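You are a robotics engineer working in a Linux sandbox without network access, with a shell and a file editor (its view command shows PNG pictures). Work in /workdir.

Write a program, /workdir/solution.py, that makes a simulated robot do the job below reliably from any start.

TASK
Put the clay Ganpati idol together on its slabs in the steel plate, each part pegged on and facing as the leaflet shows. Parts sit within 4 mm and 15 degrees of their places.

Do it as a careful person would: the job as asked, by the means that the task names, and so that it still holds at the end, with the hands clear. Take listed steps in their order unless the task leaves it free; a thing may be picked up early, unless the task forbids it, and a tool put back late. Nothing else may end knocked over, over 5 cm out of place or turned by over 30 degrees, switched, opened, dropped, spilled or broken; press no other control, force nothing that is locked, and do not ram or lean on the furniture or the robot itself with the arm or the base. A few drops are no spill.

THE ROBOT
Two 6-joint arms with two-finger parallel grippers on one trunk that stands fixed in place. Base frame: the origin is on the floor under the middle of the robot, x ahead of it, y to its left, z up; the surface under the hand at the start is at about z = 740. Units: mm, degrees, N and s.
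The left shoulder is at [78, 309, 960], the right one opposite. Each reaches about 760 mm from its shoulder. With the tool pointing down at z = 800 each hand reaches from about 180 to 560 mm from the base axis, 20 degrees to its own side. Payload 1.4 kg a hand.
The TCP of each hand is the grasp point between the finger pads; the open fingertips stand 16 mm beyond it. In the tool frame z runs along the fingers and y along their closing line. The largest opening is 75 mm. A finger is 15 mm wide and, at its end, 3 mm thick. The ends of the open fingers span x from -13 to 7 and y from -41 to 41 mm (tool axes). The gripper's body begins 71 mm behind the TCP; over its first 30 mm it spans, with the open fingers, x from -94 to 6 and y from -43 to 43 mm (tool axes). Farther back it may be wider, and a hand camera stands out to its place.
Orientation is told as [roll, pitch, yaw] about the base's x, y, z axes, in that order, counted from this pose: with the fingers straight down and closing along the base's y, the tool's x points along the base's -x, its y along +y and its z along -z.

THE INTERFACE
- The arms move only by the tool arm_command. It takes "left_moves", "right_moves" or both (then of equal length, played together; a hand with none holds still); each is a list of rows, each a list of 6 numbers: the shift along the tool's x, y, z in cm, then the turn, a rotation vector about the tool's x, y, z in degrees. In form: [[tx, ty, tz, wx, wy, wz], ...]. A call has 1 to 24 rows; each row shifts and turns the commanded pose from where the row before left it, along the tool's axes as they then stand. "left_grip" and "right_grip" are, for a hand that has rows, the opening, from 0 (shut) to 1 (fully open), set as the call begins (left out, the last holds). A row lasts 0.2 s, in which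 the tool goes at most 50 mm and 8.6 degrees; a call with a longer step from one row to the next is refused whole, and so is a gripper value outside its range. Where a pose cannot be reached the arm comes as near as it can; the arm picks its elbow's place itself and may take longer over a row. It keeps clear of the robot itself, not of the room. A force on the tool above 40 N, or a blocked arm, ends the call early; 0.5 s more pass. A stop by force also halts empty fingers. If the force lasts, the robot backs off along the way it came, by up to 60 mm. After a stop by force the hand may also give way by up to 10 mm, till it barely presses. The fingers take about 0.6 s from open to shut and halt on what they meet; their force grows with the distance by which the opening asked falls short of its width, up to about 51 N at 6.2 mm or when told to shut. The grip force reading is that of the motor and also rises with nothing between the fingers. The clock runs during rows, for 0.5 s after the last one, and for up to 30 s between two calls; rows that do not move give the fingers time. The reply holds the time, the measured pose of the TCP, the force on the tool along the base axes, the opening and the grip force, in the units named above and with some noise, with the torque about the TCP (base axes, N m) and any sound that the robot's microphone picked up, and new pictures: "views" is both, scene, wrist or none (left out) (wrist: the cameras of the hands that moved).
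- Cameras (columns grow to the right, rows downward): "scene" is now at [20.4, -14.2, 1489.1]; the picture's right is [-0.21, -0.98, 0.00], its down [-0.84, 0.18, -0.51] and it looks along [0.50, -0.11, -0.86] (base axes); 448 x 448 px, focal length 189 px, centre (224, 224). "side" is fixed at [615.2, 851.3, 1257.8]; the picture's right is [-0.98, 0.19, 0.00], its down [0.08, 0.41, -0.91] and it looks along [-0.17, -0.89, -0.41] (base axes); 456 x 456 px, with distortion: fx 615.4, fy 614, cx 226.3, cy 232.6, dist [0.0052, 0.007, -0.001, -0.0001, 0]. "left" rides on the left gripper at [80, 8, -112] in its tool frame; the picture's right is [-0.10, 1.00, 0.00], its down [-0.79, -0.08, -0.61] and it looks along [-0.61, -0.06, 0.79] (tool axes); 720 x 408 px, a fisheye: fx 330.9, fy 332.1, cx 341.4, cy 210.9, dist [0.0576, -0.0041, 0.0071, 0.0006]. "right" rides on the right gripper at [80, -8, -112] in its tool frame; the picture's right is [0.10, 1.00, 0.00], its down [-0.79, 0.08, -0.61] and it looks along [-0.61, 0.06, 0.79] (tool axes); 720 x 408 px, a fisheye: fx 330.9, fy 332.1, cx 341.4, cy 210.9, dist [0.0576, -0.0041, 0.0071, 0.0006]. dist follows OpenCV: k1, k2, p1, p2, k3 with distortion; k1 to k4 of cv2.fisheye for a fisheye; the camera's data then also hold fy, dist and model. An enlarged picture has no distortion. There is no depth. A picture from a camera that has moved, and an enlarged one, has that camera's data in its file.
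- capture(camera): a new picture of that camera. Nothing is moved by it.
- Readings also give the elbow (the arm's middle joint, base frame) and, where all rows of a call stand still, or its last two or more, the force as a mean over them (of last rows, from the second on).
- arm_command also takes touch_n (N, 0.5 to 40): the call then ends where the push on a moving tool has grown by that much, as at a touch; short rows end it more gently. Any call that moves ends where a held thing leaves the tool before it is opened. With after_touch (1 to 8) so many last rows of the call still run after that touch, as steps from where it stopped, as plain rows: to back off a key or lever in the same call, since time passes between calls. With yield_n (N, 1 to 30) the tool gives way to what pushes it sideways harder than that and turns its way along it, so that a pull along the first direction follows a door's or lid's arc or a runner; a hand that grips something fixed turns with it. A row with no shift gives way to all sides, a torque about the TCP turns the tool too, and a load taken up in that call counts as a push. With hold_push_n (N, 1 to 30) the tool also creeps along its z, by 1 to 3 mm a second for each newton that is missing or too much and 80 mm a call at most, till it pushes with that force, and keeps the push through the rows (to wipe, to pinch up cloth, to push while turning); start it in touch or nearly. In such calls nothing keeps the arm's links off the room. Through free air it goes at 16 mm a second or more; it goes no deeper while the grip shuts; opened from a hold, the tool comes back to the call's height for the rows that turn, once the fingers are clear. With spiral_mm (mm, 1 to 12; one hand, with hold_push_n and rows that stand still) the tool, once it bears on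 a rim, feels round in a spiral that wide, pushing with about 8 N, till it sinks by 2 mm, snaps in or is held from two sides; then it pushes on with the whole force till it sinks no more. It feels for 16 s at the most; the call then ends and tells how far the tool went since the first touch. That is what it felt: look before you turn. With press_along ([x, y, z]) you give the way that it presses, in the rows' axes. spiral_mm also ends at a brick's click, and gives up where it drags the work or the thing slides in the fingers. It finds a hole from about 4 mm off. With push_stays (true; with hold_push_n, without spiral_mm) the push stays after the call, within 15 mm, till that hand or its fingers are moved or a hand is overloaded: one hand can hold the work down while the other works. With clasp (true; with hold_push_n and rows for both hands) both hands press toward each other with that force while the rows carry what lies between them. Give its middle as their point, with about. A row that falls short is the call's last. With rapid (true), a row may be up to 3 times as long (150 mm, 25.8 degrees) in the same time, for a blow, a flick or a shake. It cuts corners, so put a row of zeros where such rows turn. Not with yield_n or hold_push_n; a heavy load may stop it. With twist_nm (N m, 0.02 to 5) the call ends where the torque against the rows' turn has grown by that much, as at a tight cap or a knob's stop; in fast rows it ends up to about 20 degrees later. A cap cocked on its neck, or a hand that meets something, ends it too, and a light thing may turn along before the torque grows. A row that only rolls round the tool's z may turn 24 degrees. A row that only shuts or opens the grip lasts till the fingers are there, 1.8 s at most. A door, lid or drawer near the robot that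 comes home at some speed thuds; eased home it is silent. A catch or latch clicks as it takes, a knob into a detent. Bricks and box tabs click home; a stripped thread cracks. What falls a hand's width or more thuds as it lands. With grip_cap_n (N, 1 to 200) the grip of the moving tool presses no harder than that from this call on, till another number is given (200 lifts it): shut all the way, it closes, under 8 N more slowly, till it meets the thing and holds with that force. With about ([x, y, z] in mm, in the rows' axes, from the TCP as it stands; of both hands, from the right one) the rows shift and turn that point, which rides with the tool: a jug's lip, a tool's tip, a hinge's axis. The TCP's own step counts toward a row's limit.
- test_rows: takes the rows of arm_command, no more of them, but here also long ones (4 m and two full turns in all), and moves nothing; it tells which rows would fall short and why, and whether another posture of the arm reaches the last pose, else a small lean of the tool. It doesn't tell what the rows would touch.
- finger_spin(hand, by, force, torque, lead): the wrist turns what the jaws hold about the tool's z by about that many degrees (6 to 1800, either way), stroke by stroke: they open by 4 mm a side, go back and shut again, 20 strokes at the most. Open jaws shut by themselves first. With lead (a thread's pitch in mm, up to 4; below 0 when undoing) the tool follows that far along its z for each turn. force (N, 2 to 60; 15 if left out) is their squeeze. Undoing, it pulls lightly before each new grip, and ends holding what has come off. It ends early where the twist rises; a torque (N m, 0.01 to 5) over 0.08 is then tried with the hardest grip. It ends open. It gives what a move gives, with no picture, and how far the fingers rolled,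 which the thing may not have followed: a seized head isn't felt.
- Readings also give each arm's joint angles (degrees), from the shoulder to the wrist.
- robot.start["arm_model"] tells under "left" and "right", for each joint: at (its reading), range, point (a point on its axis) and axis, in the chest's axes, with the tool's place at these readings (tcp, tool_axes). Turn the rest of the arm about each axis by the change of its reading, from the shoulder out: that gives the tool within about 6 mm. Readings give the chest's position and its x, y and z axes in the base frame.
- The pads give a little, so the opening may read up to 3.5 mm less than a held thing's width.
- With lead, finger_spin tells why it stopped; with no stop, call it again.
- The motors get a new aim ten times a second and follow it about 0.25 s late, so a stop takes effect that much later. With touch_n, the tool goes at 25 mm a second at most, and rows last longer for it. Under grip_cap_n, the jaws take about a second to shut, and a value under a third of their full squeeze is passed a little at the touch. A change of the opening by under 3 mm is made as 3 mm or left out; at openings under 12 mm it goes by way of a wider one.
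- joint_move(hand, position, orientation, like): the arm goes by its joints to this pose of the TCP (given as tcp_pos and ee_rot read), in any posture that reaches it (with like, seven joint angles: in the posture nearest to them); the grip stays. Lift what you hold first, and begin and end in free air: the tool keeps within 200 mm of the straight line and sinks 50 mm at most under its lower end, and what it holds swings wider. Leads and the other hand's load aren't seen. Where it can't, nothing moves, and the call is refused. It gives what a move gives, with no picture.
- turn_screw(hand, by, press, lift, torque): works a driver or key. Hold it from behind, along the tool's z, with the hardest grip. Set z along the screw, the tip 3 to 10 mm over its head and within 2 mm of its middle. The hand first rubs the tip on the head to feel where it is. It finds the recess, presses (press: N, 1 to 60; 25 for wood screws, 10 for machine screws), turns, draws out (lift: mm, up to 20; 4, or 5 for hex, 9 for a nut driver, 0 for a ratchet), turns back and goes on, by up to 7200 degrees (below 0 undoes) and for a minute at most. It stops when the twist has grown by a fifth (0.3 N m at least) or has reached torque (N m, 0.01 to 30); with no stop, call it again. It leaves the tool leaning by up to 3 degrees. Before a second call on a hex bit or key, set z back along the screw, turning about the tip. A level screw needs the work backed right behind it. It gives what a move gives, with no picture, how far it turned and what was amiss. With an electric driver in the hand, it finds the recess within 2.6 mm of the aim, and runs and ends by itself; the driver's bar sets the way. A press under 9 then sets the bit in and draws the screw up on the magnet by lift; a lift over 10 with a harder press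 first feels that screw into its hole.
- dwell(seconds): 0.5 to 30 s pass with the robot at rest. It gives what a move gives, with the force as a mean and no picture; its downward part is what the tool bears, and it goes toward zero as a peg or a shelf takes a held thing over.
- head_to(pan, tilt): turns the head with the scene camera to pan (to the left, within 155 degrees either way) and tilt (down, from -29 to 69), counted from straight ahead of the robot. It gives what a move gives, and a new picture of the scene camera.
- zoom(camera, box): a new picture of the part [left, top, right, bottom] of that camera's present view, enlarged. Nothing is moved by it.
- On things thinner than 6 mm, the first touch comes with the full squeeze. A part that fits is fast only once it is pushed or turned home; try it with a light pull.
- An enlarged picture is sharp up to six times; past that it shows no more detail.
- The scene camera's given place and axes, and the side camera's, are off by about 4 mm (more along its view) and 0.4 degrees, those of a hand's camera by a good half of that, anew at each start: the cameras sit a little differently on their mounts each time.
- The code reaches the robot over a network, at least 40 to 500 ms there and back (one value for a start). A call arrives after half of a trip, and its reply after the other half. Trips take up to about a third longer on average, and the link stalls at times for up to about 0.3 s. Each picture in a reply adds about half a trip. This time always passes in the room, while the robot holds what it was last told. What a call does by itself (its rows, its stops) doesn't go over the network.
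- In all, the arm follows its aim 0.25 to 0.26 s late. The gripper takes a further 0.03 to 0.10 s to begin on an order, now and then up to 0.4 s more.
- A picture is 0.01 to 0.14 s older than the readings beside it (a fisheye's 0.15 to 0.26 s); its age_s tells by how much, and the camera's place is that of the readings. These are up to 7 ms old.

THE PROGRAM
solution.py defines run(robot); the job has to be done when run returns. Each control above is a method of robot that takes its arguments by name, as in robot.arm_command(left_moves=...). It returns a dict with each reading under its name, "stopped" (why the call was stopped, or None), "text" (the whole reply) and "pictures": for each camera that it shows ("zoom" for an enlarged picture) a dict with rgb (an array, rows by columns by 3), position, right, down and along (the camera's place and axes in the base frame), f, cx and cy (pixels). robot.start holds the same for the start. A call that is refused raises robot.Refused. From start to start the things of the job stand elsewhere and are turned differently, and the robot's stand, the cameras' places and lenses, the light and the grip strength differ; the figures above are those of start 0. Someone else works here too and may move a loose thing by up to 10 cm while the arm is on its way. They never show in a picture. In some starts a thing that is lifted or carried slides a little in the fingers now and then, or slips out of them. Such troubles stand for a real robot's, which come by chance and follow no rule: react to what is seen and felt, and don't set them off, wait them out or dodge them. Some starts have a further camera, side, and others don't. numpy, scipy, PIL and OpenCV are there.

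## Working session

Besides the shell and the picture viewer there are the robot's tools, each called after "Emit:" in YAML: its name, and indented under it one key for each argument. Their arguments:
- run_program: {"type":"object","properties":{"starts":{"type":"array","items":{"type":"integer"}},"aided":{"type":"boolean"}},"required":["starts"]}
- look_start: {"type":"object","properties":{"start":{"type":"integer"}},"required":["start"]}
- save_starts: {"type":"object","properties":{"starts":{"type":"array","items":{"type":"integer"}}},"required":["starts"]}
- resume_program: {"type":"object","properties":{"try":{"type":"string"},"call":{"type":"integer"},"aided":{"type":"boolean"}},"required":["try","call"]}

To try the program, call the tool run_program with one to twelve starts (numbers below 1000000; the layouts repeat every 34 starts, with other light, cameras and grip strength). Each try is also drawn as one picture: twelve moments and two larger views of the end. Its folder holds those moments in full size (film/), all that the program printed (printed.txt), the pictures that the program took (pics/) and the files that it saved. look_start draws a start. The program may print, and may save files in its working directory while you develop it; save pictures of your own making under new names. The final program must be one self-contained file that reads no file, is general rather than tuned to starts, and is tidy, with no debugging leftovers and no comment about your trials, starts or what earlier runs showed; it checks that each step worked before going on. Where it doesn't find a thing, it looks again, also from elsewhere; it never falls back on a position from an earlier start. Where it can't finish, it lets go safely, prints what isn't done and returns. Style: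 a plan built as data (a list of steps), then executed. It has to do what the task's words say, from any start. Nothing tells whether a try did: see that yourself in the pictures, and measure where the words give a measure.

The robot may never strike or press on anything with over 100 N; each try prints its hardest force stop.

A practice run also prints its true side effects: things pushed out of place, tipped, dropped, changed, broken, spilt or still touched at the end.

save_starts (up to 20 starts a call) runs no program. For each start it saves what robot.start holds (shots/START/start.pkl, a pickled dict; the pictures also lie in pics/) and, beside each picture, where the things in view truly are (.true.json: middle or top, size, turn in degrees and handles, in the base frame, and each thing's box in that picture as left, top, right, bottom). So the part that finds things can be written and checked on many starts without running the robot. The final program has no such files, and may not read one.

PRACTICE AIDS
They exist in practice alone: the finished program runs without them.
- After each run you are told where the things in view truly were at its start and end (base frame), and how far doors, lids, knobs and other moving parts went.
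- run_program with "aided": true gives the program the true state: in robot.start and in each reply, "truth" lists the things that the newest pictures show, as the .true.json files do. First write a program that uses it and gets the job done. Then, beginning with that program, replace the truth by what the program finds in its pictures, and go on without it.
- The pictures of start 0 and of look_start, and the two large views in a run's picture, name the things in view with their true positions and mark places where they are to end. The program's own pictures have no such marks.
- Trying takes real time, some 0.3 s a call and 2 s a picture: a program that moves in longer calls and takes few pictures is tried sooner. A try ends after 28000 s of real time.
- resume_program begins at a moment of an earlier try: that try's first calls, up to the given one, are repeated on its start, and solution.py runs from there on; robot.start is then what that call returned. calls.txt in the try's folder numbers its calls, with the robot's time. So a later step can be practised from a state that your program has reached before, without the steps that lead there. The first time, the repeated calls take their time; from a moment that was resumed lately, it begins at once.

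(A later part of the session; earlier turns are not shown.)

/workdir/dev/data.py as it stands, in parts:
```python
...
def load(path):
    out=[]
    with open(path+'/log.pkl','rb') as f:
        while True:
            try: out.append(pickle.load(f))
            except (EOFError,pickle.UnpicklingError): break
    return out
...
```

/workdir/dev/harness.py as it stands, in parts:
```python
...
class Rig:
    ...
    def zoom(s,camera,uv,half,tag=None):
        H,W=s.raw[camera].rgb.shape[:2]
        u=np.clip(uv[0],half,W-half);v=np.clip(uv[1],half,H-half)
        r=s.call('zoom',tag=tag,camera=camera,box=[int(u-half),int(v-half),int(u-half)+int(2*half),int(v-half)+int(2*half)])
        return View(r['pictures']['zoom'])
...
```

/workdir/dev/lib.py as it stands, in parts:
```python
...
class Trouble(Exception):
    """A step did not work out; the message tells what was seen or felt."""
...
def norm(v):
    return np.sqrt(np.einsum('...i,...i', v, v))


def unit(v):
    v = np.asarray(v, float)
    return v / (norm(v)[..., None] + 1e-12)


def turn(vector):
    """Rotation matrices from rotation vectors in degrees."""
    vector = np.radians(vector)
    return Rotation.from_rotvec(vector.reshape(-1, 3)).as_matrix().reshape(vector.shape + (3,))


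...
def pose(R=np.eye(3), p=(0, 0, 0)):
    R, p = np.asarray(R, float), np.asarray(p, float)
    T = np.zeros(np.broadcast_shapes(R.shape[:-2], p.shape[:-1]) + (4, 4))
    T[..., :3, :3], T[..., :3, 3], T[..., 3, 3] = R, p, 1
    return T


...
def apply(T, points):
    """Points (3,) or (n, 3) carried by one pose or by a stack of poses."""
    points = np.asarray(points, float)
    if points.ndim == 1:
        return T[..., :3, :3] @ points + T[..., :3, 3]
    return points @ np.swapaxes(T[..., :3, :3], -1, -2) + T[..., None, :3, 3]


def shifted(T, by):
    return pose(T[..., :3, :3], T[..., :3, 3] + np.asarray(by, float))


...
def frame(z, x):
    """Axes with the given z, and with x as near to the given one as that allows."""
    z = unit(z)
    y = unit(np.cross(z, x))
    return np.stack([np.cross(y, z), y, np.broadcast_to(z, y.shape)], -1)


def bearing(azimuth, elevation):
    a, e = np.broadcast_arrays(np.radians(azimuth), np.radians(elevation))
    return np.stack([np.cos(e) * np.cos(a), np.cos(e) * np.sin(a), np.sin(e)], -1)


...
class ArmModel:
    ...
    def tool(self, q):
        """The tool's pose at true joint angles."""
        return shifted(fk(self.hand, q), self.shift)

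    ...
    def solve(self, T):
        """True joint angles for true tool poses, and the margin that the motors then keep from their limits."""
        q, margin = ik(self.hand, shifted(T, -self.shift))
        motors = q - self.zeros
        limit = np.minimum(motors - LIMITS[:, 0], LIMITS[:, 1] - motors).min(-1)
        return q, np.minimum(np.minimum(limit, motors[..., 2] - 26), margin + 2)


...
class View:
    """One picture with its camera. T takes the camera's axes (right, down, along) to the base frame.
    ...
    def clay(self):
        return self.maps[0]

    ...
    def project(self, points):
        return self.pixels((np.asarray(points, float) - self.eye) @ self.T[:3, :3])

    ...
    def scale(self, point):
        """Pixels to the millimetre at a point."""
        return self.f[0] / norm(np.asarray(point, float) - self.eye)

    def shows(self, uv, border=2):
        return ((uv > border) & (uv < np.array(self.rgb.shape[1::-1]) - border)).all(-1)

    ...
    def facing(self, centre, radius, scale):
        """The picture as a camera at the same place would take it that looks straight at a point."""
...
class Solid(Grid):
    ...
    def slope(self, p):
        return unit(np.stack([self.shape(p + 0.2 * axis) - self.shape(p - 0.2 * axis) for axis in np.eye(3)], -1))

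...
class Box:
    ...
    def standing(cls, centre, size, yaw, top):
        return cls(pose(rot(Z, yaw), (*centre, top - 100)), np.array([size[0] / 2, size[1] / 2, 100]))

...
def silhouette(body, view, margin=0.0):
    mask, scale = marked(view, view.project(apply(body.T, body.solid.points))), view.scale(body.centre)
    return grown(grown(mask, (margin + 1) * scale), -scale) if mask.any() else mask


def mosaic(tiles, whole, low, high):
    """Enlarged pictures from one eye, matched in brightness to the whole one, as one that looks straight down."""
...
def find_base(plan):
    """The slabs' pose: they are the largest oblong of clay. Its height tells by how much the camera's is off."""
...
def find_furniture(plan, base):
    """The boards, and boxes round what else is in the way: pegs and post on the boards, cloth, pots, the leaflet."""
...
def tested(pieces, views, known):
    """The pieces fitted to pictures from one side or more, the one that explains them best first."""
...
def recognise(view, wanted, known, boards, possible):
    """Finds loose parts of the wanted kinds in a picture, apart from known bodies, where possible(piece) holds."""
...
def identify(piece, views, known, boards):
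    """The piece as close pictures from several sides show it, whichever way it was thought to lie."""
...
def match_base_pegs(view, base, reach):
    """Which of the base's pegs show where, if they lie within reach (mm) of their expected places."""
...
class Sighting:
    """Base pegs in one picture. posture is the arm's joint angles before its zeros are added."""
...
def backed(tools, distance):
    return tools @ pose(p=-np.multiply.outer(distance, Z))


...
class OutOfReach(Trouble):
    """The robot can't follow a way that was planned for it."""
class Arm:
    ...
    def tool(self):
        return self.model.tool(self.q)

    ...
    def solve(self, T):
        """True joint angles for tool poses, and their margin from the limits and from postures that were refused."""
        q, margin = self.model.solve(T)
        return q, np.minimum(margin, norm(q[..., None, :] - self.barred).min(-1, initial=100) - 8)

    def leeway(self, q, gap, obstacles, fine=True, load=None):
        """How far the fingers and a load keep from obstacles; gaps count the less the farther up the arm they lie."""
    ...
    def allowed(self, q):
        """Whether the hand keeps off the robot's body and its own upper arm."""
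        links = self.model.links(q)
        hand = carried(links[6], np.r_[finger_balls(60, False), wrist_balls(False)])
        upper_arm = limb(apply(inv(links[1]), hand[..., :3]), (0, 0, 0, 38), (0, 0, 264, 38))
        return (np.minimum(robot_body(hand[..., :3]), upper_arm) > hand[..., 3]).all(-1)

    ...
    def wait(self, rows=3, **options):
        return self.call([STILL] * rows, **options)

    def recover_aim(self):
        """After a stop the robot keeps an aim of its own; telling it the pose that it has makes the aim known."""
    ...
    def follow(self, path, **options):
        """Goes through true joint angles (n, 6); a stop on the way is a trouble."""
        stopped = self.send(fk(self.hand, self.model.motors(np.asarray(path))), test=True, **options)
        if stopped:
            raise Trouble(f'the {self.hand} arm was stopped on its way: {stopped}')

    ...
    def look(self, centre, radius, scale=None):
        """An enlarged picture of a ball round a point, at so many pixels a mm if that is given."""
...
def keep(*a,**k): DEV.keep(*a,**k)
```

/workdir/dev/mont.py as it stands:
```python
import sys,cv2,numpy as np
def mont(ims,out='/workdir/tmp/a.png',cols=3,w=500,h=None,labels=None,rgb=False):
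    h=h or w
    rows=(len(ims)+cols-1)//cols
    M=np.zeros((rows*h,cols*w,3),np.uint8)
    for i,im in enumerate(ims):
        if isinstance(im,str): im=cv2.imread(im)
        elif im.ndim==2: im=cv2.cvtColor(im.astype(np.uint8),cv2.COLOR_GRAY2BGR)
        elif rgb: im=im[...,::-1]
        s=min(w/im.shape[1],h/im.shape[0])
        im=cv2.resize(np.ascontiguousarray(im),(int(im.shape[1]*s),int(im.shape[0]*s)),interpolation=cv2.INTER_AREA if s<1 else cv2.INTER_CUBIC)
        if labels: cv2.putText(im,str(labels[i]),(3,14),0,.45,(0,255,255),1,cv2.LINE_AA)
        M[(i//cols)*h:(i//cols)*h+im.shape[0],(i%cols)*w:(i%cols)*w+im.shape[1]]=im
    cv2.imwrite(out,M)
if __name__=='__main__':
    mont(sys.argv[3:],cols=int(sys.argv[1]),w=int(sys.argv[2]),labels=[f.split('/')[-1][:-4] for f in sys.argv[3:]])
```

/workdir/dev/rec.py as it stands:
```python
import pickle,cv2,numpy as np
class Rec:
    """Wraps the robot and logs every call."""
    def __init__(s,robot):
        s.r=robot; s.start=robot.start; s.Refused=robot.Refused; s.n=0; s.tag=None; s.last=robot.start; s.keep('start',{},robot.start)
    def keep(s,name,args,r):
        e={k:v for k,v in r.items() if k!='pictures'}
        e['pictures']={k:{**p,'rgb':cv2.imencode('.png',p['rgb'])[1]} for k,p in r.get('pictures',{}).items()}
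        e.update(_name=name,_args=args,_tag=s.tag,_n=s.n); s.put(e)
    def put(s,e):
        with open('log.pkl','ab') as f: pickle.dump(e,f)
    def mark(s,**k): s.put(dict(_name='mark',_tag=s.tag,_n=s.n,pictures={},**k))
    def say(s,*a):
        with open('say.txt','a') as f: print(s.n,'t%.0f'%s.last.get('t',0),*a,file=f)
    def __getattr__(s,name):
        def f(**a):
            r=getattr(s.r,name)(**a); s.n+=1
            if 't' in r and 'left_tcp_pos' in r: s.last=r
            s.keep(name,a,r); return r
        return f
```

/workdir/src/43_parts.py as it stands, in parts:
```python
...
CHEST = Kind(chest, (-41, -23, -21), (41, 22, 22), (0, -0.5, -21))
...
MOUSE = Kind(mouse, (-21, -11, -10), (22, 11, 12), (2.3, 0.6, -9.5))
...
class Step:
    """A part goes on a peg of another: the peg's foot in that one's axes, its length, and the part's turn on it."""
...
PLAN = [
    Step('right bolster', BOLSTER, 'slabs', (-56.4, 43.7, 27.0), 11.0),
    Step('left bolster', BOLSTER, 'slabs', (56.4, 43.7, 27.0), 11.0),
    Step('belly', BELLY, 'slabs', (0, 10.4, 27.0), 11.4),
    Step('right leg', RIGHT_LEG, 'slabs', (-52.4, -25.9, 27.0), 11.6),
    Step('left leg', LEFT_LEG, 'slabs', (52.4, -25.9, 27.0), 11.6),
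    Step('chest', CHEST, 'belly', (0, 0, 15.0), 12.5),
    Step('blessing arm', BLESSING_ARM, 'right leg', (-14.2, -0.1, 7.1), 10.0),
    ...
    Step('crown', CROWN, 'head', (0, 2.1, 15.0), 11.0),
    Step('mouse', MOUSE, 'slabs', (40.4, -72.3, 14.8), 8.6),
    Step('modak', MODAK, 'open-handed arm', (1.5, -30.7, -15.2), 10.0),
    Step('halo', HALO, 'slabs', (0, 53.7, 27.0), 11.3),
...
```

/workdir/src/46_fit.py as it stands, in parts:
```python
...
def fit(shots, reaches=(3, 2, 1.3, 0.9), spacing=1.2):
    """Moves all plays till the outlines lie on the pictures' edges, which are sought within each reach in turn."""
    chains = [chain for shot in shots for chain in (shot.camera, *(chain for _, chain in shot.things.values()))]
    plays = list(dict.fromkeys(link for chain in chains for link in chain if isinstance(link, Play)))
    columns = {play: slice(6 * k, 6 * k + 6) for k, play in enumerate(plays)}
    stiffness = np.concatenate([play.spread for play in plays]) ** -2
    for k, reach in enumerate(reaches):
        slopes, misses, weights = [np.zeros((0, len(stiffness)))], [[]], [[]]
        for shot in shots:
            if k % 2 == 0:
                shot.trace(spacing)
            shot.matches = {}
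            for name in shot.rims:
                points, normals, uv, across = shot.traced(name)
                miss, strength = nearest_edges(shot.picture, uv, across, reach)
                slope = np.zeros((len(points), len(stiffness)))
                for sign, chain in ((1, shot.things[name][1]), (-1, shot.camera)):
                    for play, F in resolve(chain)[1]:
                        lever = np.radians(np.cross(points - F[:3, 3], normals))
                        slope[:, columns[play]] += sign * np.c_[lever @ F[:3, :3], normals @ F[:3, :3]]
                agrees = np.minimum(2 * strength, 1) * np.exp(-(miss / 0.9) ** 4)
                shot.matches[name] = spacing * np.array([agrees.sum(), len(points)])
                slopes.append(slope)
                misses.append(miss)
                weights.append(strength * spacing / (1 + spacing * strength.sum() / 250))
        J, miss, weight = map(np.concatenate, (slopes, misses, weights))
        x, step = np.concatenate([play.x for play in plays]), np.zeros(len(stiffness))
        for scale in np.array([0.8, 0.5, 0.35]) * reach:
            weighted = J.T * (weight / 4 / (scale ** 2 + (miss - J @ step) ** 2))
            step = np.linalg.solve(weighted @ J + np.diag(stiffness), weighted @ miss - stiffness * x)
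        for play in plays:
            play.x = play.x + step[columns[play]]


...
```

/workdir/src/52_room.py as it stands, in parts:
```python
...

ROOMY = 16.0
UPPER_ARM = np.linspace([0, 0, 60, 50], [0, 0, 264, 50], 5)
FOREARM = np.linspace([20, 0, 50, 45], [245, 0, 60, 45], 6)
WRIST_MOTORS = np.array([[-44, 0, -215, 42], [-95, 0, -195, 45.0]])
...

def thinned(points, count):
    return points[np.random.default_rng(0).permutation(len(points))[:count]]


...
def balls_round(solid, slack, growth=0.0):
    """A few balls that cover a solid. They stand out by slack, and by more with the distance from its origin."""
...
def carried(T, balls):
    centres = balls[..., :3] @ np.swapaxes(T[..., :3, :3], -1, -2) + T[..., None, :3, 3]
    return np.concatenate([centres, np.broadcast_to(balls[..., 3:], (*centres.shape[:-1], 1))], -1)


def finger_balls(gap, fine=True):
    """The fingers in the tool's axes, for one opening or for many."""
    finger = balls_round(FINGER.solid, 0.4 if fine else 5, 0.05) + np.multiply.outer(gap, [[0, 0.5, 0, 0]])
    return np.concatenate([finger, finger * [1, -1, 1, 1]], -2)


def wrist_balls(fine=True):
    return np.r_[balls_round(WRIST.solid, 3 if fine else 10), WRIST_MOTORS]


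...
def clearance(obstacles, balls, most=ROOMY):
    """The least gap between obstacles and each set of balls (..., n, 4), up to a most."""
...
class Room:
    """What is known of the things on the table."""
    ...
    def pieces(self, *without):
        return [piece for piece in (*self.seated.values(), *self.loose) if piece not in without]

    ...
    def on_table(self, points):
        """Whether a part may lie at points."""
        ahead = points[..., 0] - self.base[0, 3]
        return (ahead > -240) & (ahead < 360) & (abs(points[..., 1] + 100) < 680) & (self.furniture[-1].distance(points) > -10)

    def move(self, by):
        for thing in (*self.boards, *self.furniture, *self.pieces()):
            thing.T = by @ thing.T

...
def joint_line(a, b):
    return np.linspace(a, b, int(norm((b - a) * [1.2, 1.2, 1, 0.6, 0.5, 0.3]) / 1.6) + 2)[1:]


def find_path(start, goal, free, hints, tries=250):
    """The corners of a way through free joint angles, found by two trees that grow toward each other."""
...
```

View /workdir/start0/pics/000_side.png

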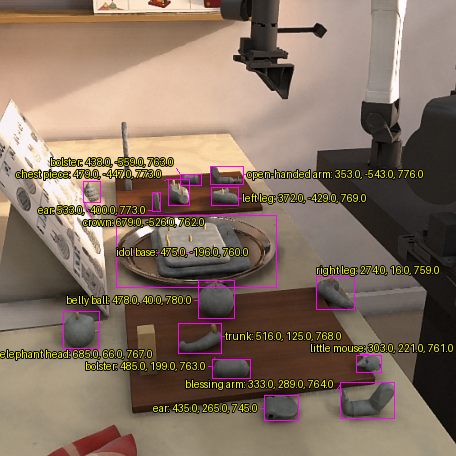

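```bash
cd /workdir && df -h . | tail -1; du -sh runs tmp; du -sh runs/012_start5/*; ls runs/012_start5/pics | head -5; ls runs/012_start5/pics | wc -l; python - <<'E'
import sys; sys.path.insert(0,'dev')
from data import *
L=load('runs/012_start5'); print(sum(len(e['pictures']) for e in L))
t=0
for e in L:
    if e['_name']=='arm_command' and any(k.endswith('_grip') for k in e['_args']):
        h='right' if 'right_grip' in e['_args'] else 'left'
        print(e['_n'],len(e['_args'][h+'_moves']),{k:v for k,v in e['_args'].items() if 'moves' not in k},e[h+'_finger_gap'],e[h+'_finger_force'],round(e['t']-t,1))
    t=e.get('t',t)
E
sed -n 80,120p dev/xp.py
```

```text
/dev/vda        252G  6.1G   76G   8% /
3.2G	runs
1.4G	tmp
8.0K	runs/012_start5/calls.txt
2.0M	runs/012_start5/film
988K	runs/012_start5/film.png
26M	runs/012_start5/log.pkl
24M	runs/012_start5/pics
0	runs/012_start5/printed.txt
12K	runs/012_start5/say.txt
4.0K	runs/012_start5/solution.py
000_left.json
000_left.png
000_right.json
000_right.png
000_scene.json
84
42
39 11 {'right_grip': 0.5733333333333334} 42.9 0.0 3.2
43 8 {'grip_cap_n': 20, 'right_grip': 0.0} 22.4 16.7 3.6
252 6 {'right_grip': 0.45866666666666667} 34.6 0.0 2.5
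    def pick(s,h,i,cap=20):
        point,close,width=GR[i]; s.height=s.truth[i]['size'][2]; P=s.part(i); a=s.arm[h]
        for T in s.grasps(h,P,point,close,width):
            if not s.go(h,shifted(T,(0,0,max(75,845-T[2,3]))),grip=min(75,width+20)): continue
            s.line(h,shifted(T,(0,0,6)),still=2,mm=20); s.settle(h,T,2,1.)
            r=a.wait(8,grip=0,grip_cap_n=cap); s.r.say('grip',i,a.gap,r[h+'_finger_force'],a.force,r['stopped']); G=inv(a.tool)@P; s.at=a.tool
            st=s.line(h,shifted(T,(0,0,20)),still=2,mm=5); s.r.say('lift',st,a.gap,a.force)
            s.line(h,shifted(T,(0,0,max(75,860-T[2,3]))),mm=20,still=2); s.r.say('up',a.gap,a.force); return G
GR={1:((0,0,-4),X,56),2:((0,0,-4),Y,44),3:((-12,10,-3),(.92,-.38,0),25),7:((12,10,-3),(.92,.38,0),25),4:((3,17,4),X,20),8:((-3,26,4),X,20),5:((0,0,2),Y,23),9:((0,0,2),Y,23),6:((5,0,5),Y,10),10:((5,0,5),Y,10),11:((0,3,-3),X,45),13:((0,0,-8),X,43),14:((0,0,0),X,19),15:((3,0,0),Y,18)}
```

```bash
cd /workdir && python - <<'E'
import re
def sub(f,a,b,n=1):
    s=open(f).read(); assert a in s,(f,a); open(f,'w').write(s.replace(a,b,n))
sub('src/43_parts.py',"    Step('mouse', MOUSE, 'slabs', (40.4, -72.3, 14.8), 8.6),\n","")
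sub('src/43_parts.py',"    Step('chest', CHEST","    Step('mouse', MOUSE, 'slabs', (40.4, -72.3, 14.8), 8.6),\n    Step('chest', CHEST")
sub('src/52_room.py','''def thinned(''','''class Padded:
    """An obstacle with a margin round it."""

    def __init__(self, thing, margin):
        self.thing, self.margin, self.centre, self.radius = thing, margin, thing.centre, thing.radius + margin

    def distance(self, points):
        return self.thing.distance(points) - self.margin


def thinned(''')
sub('src/52_room.py',"(b - a) * [1.2, 1.2, 1, 0.6, 0.5, 0.3]","(b - a) * EFFORT")
sub('src/52_room.py',"ROOMY = 16.0\n","ROOMY = 16.0\nEFFORT = np.array([1.2, 1.2, 1, 0.6, 0.5, 0.3])\n")
sub('src/46_fit.py','''    """Moves all plays till the outlines lie on the pictures' edges, which are sought within each reach in turn."""''','''    """Moves all plays till the outlines lie on the pictures' edges, which are sought within each reach in turn.

    Each outline may also swell a little, so that the look of a thing's size says little about its distance."""''')
sub('src/46_fit.py','''    stiffness = np.concatenate([play.spread for play in plays]) ** -2
''','''    outlines = [(shot, name) for shot in shots for name in shot.things]
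    swelling = {outline: 6 * len(plays) + k for k, outline in enumerate(outlines)}
    stiffness = np.r_[np.concatenate([play.spread for play in plays]), np.full(len(outlines), 0.2)] ** -2
''')
sub('src/46_fit.py','''                slope = np.zeros((len(points), len(stiffness)))
''','''                slope = np.zeros((len(points), len(stiffness)))
                slope[:, swelling[shot, name]] = 1
''')
sub('src/46_fit.py',"x, step = np.concatenate([play.x for play in plays]), np.zeros(len(stiffness))","x, step = np.concatenate([*(play.x for play in plays), np.zeros(len(outlines))]), np.zeros(len(stiffness))")
E
cat > src/70_moving.py <<'E'
# ======================================================================== moving both arms about the room

OVERHEAD = TABLE + 75
OPEN = 75.0


def lowest(tools, load=None):
    """The height of the lowest point of a hand and its load."""
    balls = np.r_[finger_balls(OPEN, False), wrist_balls(False)]
    if load:
        balls = np.r_[balls, carried(load.T, balls_round(load.solid, 6))]
    return (tools[..., 2, :3] @ balls[:, :3].T - balls[:, 3]).min(-1) + tools[..., 2, 3]


class Rig:
    """Both arms and their ways through the room. doubt is by how much the room and the hands may yet be off."""

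    def __init__(self, robot):
        self.robot, self.arms, self.doubt = robot, [Arm(robot, hand) for hand in HANDS], 0
        self.arms[0].other, self.arms[1].other = self.arms[::-1]
        self.room = Room(pose(p=(470, 0, TABLE)), [], [Box.standing((650, 0), (1000, 3000), 0, TABLE + 175)])

    def obstacles(self, arm):
        return [Padded(thing, self.doubt) for thing in self.room.obstacles() + arm.other.obstacles()]

    def way(self, arm, goal):
        """The corners of a way to joint angles. Only near its ends may it come low or close to things."""
        def free(q):
            links = arm.model.links(q)
            same, margin = arm.solve(links[6])
            apart = links[6][:, None, :3, 3] - tools[:, :3, 3]
            near_end = norm((q[:, None] - ends) * EFFORT).min(1) < 6
            good = (norm(same - q) < 1) & (near_end | (margin > least_margin) & arm.allowed(q))
            good &= norm((links[4][:, :3, 3] - SHOULDER[arm.hand])[:, :2]) > 90
            good &= lowest(links[6], arm.load) > np.minimum((lows + 0.6 * norm(apart[..., :2])).min(1), OVERHEAD)
            if arm.load:
                good &= near_end | self.room.on_table(links[6][:, :3, 3])
            need, doubtful = np.minimum((gaps + 0.15 * norm(apart)).min(1), 9), np.flatnonzero(good)
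            for fine in (False, True):
                doubtful = doubtful[arm.leeway(q[doubtful], arm.gap, obstacles, fine, arm.load) < need[doubtful]]
            good[doubtful] = False
            return good

        obstacles, ends = self.obstacles(arm), np.array([arm.q, goal])
        tools = arm.model.tool(ends)
        gaps, lows = arm.leeway(ends, arm.gap, obstacles, True, arm.load) - 0.3, lowest(tools, arm.load) - 3
        least_margin = min(2.5, arm.solve(tools)[1].min() - 0.2)
        raised = [arm.solve(np.array([shifted(backed(tool, back), up * Z) for back, up in
                                      ((0, 50), (50, 0), (0, 140), (50, 50), (110, 60), (50, 140))])) for tool in tools]
        return find_path(*ends, free, [q[margin > 3] for q, margin in raised])

    def travel(self, arm, goal, opening=None):
        """Takes an arm to joint angles, with its fingers no wider on the way than they are to be there."""
        if opening is not None and opening < arm.gap - 2:
            arm.wait(1, grip=opening)
        for _ in range(4):
            arm.recover_aim()
            corners = self.way(arm, goal)
            if corners is None:
                if self.busy or not self.step_aside(arm.other):
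                    break
                continue
            try:
                for start, end in zip(corners, corners[1:]):
                    arm.follow(joint_line(start, end), mm=30 if arm.load else 42)
            except OutOfReach:
                continue
            if opening is not None and opening > arm.gap + 2:
                arm.wait(1, grip=opening)
            return
        raise OutOfReach(f'the {arm.hand} arm finds no way')

    busy = False

    def park(self, arm):
        self.travel(arm, PARKED * [SIDE[arm.hand], 1, 1, 1, 1, 1])

    def step_aside(self, arm):
        """Parks an arm if it is empty and not parked yet; tells whether it did."""
        if arm.load or abs(arm.q[0]) > 90:
            return False
        self.busy = True
        try:
            self.park(arm)
        finally:
            self.busy = False
        return True

    def approach(self, arm, tool, away, opening=None):
        """Brings a tool to a shift away from a pose, with the other arm out of the way from there on."""
        q = arm.solve(np.array([shifted(tool, away), tool, backed(tool, STAND_OFF)]))[0]
        if arm.leeway(q, OPEN, arm.other.obstacles(), False, arm.load).min() < ROOMY - 1:
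            self.step_aside(arm.other)
        self.travel(arm, q[0], opening)

    def vantages(self, arm, points, ranges, elevations, dislike, unseen=(), keep_off=(), floor=OVERHEAD):
        """Joint angles from which an arm's camera has points in sight, the best first. Unseen pieces hide nothing."""
        count = 8000
        ways = bearing(RANDOM.uniform(0, 360, count), RANDOM.uniform(*elevations, count))
        distances = RANDOM.uniform(*ranges, count)
        eyes = points.mean(0) + ways * distances[:, None]
        axes = frame(-ways, RANDOM.normal(size=ways.shape)) @ rot(X, -RANDOM.uniform(10, 18, count))
        tools = pose(axes, eyes) @ inv(arm.model.mount)
        q, margin = arm.solve(tools)
        costs = dislike(ways, q) + distances / 100 + norm((q - arm.q) * EFFORT) / 80
        good = np.flatnonzero(margin > 4)
        good = good[lowest(tools[good]) > floor]
        good = good[np.argsort(costs[good])[:500]]
        good = good[arm.allowed(q[good]) & (arm.leeway(q[good], OPEN, [*self.obstacles(arm), *keep_off], False) > 8)][:150]
        sights = points[:, None] + (eyes[good, None] - points)[:, :, None] * np.geomspace(0.03, 0.9, 20)[:, None]
        hiding = [*self.room.furniture, *self.room.pieces(*unseen), *arm.other.obstacles()[:4], *keep_off]
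        hidden = clearance(hiding, np.pad(sights, [(0, 0)] * 3 + [(0, 1)]), 2) < 0.5
        return q[good[np.argsort(costs[good] + 8 * hidden.mean(1))]]

    def visit(self, arm, postures):
        """Takes an arm to the first of some postures that it can get to, and lets it come to rest."""
        for q in postures[:4]:
            try:
                self.travel(arm, q, OPEN)
            except OutOfReach:
                continue
            arm.wait()
            return
        raise OutOfReach(f'the {arm.hand} camera cannot get there')
E
cat > src/72_looking.py <<'E'
# ======================================================================== finding out where things are

NEIGHBOURHOOD = 95.0


class Scout:
    """Keeps the room up to date with the cameras."""

    def __init__(self, rig):
        self.rig, self.robot, self.scene_error = rig, rig.robot, np.eye(4)

    @property
    def room(self):
        return self.rig.room

    def overview(self, pan=-10, tilt=58):
        """The table as the scene camera shows it with the empty arms out of the way."""
        for arm in self.rig.arms:
            self.rig.step_aside(arm)
        whole = View.of(self.robot.head_to(pan=pan, tilt=tilt)['pictures']['scene'])
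        uv = whole.project([(x, y, TABLE) for x in range(180, 860, 20) for y in range(-760, 560, 20)])
        tiles, side = [], 75
        for top in np.arange(uv[:, 1].min(), uv[:, 1].max() - 12, 62):
            u = uv[(uv[:, 1] >= top) & (uv[:, 1] < top + side), 0]
            for left in np.linspace(u.min(), u.max() - side, int(np.ceil((np.ptp(u) - side) / 64)) + 1):
                corner = np.clip([left, top], 0, len(whole.rgb) - side).astype(int)
                reply = self.robot.zoom(camera='scene', box=[*corner.tolist(), *(corner + side).tolist()])
                tiles.append(View.of(reply['pictures']['zoom']))
        plan = mosaic(tiles, whole, (150, -800), (930, 620))
        plan.T = self.scene_error @ plan.T
        return plan

    def survey(self):
        """Finds the slabs, the furniture and the parts roughly, from above."""
        for pan, tilt in ((-10, 58), (-22, 52), (2, 62)):
            plan = self.overview(pan, tilt)
            base = find_base(plan)
            if base is not None:
                break
        else:
            raise Trouble('the slabs are not to be seen')
        self.scene_error = pose(p=(base[:3, 3] - plan.eye) * (TABLE - base[2, 3]) / (base[2, 3] - plan.eye[2]))
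        plan.T, base = self.scene_error @ plan.T, self.scene_error @ base
        self.rig.room, self.rig.doubt = Room(base, *find_furniture(plan, base)), 18
        self.guess(plan, False)

    def guess(self, plan, in_plate):
        """Puts what an overview shows in the place of earlier guesses."""
        room = self.room
        room.loose = [piece for piece in room.loose if piece.sure and plan.clay[silhouette(piece, plan)].mean() > 0.3]
        room.loose += recognise(plan, self.missing(), room.pieces(), room.boards, lambda at: room.may_lie(at, in_plate))
        keep('plan', plan, room)  # dev

    def missing(self):
        """The kinds of the parts that are neither seated, nor held, nor surely found."""
        kinds = [step.kind for step in PLAN if step.name not in self.room.seated]
        for piece in [arm.load for arm in self.rig.arms if arm.load] + [piece for piece in self.room.loose if piece.sure]:
            if piece.kind in kinds:
                kinds.remove(piece.kind)
        return kinds

    def calibrate(self):
        """Learns the arms' errors from the pegs of the bare slabs, seen in many postures."""
        rig, base, sightings = self.rig, self.room.base, []
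        for arm in rig.arms:
            visited, seen = [arm.q], 0
            while seen < 10 and len(visited) < 20:
                rig.visit(arm, rig.vantages(arm, apply(base, BASE_PEGS), (200, 400), (25, 88),
                                            lambda ways, q: -cdist(q, visited).min(1) / 20))
                visited.append(arm.q)
                view = arm.look(base[:3, 3] + 25 * Z, 130)
                match = match_base_pegs(view, base, 50)
                if match:
                    sightings.append(Sighting(view, arm.posture, *match))
                    seen += 1
            rig.park(arm)
        models = {arm.hand: arm.model for arm in rig.arms}
        misses = calibrate(sightings, models, base)[1] if sightings else []
        sightings = [sighting for sighting, miss in zip(sightings, misses) if miss < 2.5]
        if min(sum(sighting.view.hand == hand for sighting in sightings) for hand in HANDS) < 5:
            raise Trouble('the pegs on the slabs do not show well enough')
        found, misses = calibrate(sightings, models, base)
        log('calibrated', misses, (found - base)[:3, 3])  # dev
        self.room.move(found @ inv(base))
        self.scene_error, rig.doubt = found @ inv(base) @ self.scene_error, 0

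    def close_views(self, arm, centre, count, pieces=(), earlier=()):
        """Pictures of a place from sides that differ from each other and from those of earlier ones."""
        def dislike(ways, _):
            sides = np.reshape([unit(view.eye - centre) for view in (*earlier, *views)], (-1, 3))
            return 8 * np.maximum(ways @ sides.T - 0.4, 0).max(1, initial=0) + 3 * (ways[:, 2] - 0.75) ** 2

        views = []
        if norm((arm.other.tool[:3, 3] - centre)[:2]) < 260:
            self.rig.step_aside(arm.other)
        for _ in range(count):
            points = centre + 15 * np.r_[bearing(np.arange(0, 360, 90), 0), [Z]]
            self.rig.visit(arm, self.rig.vantages(arm, points, (220, 340), (28, 85), dislike, pieces))
            views.append(arm.look(centre, 135))
        return views

    def inspect(self, centre, pieces=(), in_plate=False):
        """Looks at a place closely, brings the loose parts there up to date, and gives the pictures."""
        arm = min((arm for arm in self.rig.arms if not arm.load), key=lambda arm: norm(centre - SHOULDER[arm.hand]))
        room, views = self.room, self.close_views(arm, centre, 2, pieces)
        for piece in sorted(room.loose, key=lambda piece: norm(piece.centre - centre)):
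            if piece in pieces or norm((piece.centre - centre)[:2]) < NEIGHBOURHOOD + 0.3 * piece.radius:
                self.examine(piece, views)
        unseated = [step.kind for step in PLAN if step.name not in room.seated]
        for view in views:
            for piece in recognise(view.facing(centre, 135, 1.6), unseated, room.pieces(), room.boards,
                                   lambda at: norm((at - centre)[:2]) < NEIGHBOURHOOD and room.may_lie(at, in_plate)):
                room.loose.append(piece)
                self.examine(piece, views)
                alike = [other for other in room.loose if other.sure and other.kind is piece.kind]
                if len(alike) > unseated.count(piece.kind):
                    for other in alike[:-1]:
                        other.sure = False
        return views

    def examine(self, piece, views):
        """Makes sure of a loose piece, leaves it as a guess, or strikes it off, as close pictures have it."""
        room = self.room
        if not all(view.shows(view.project(piece.centre), 0.5 * piece.radius * view.scale(piece.centre)) for view in views):
            return
        known = room.pieces(piece)
        seen = tested([piece], close_ups(piece, views), known)[0] if piece.sure else piece
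        if not piece.sure or seen.share < piece.share - 0.12:
            seen = identify(piece, views, known, room.boards)
        log('examined', piece.kind.shape.__name__, piece.sure, round(seen.share, 2), seen.centre - piece.centre)  # dev
        keep('examine', seen, views, known)  # dev
        if seen.share > 0.62:
            piece.T, piece.share, piece.sure = seen.T, seen.share, True
        elif np.mean([view.clay[silhouette(piece, view)].mean() for view in close_ups(piece, views)]) > 0.5:
            piece.sure = False
            for other in recognise_anew(piece, views, known, room):
                pass
        else:
            room.loose.remove(piece)
E
```

```text
(no output)
```

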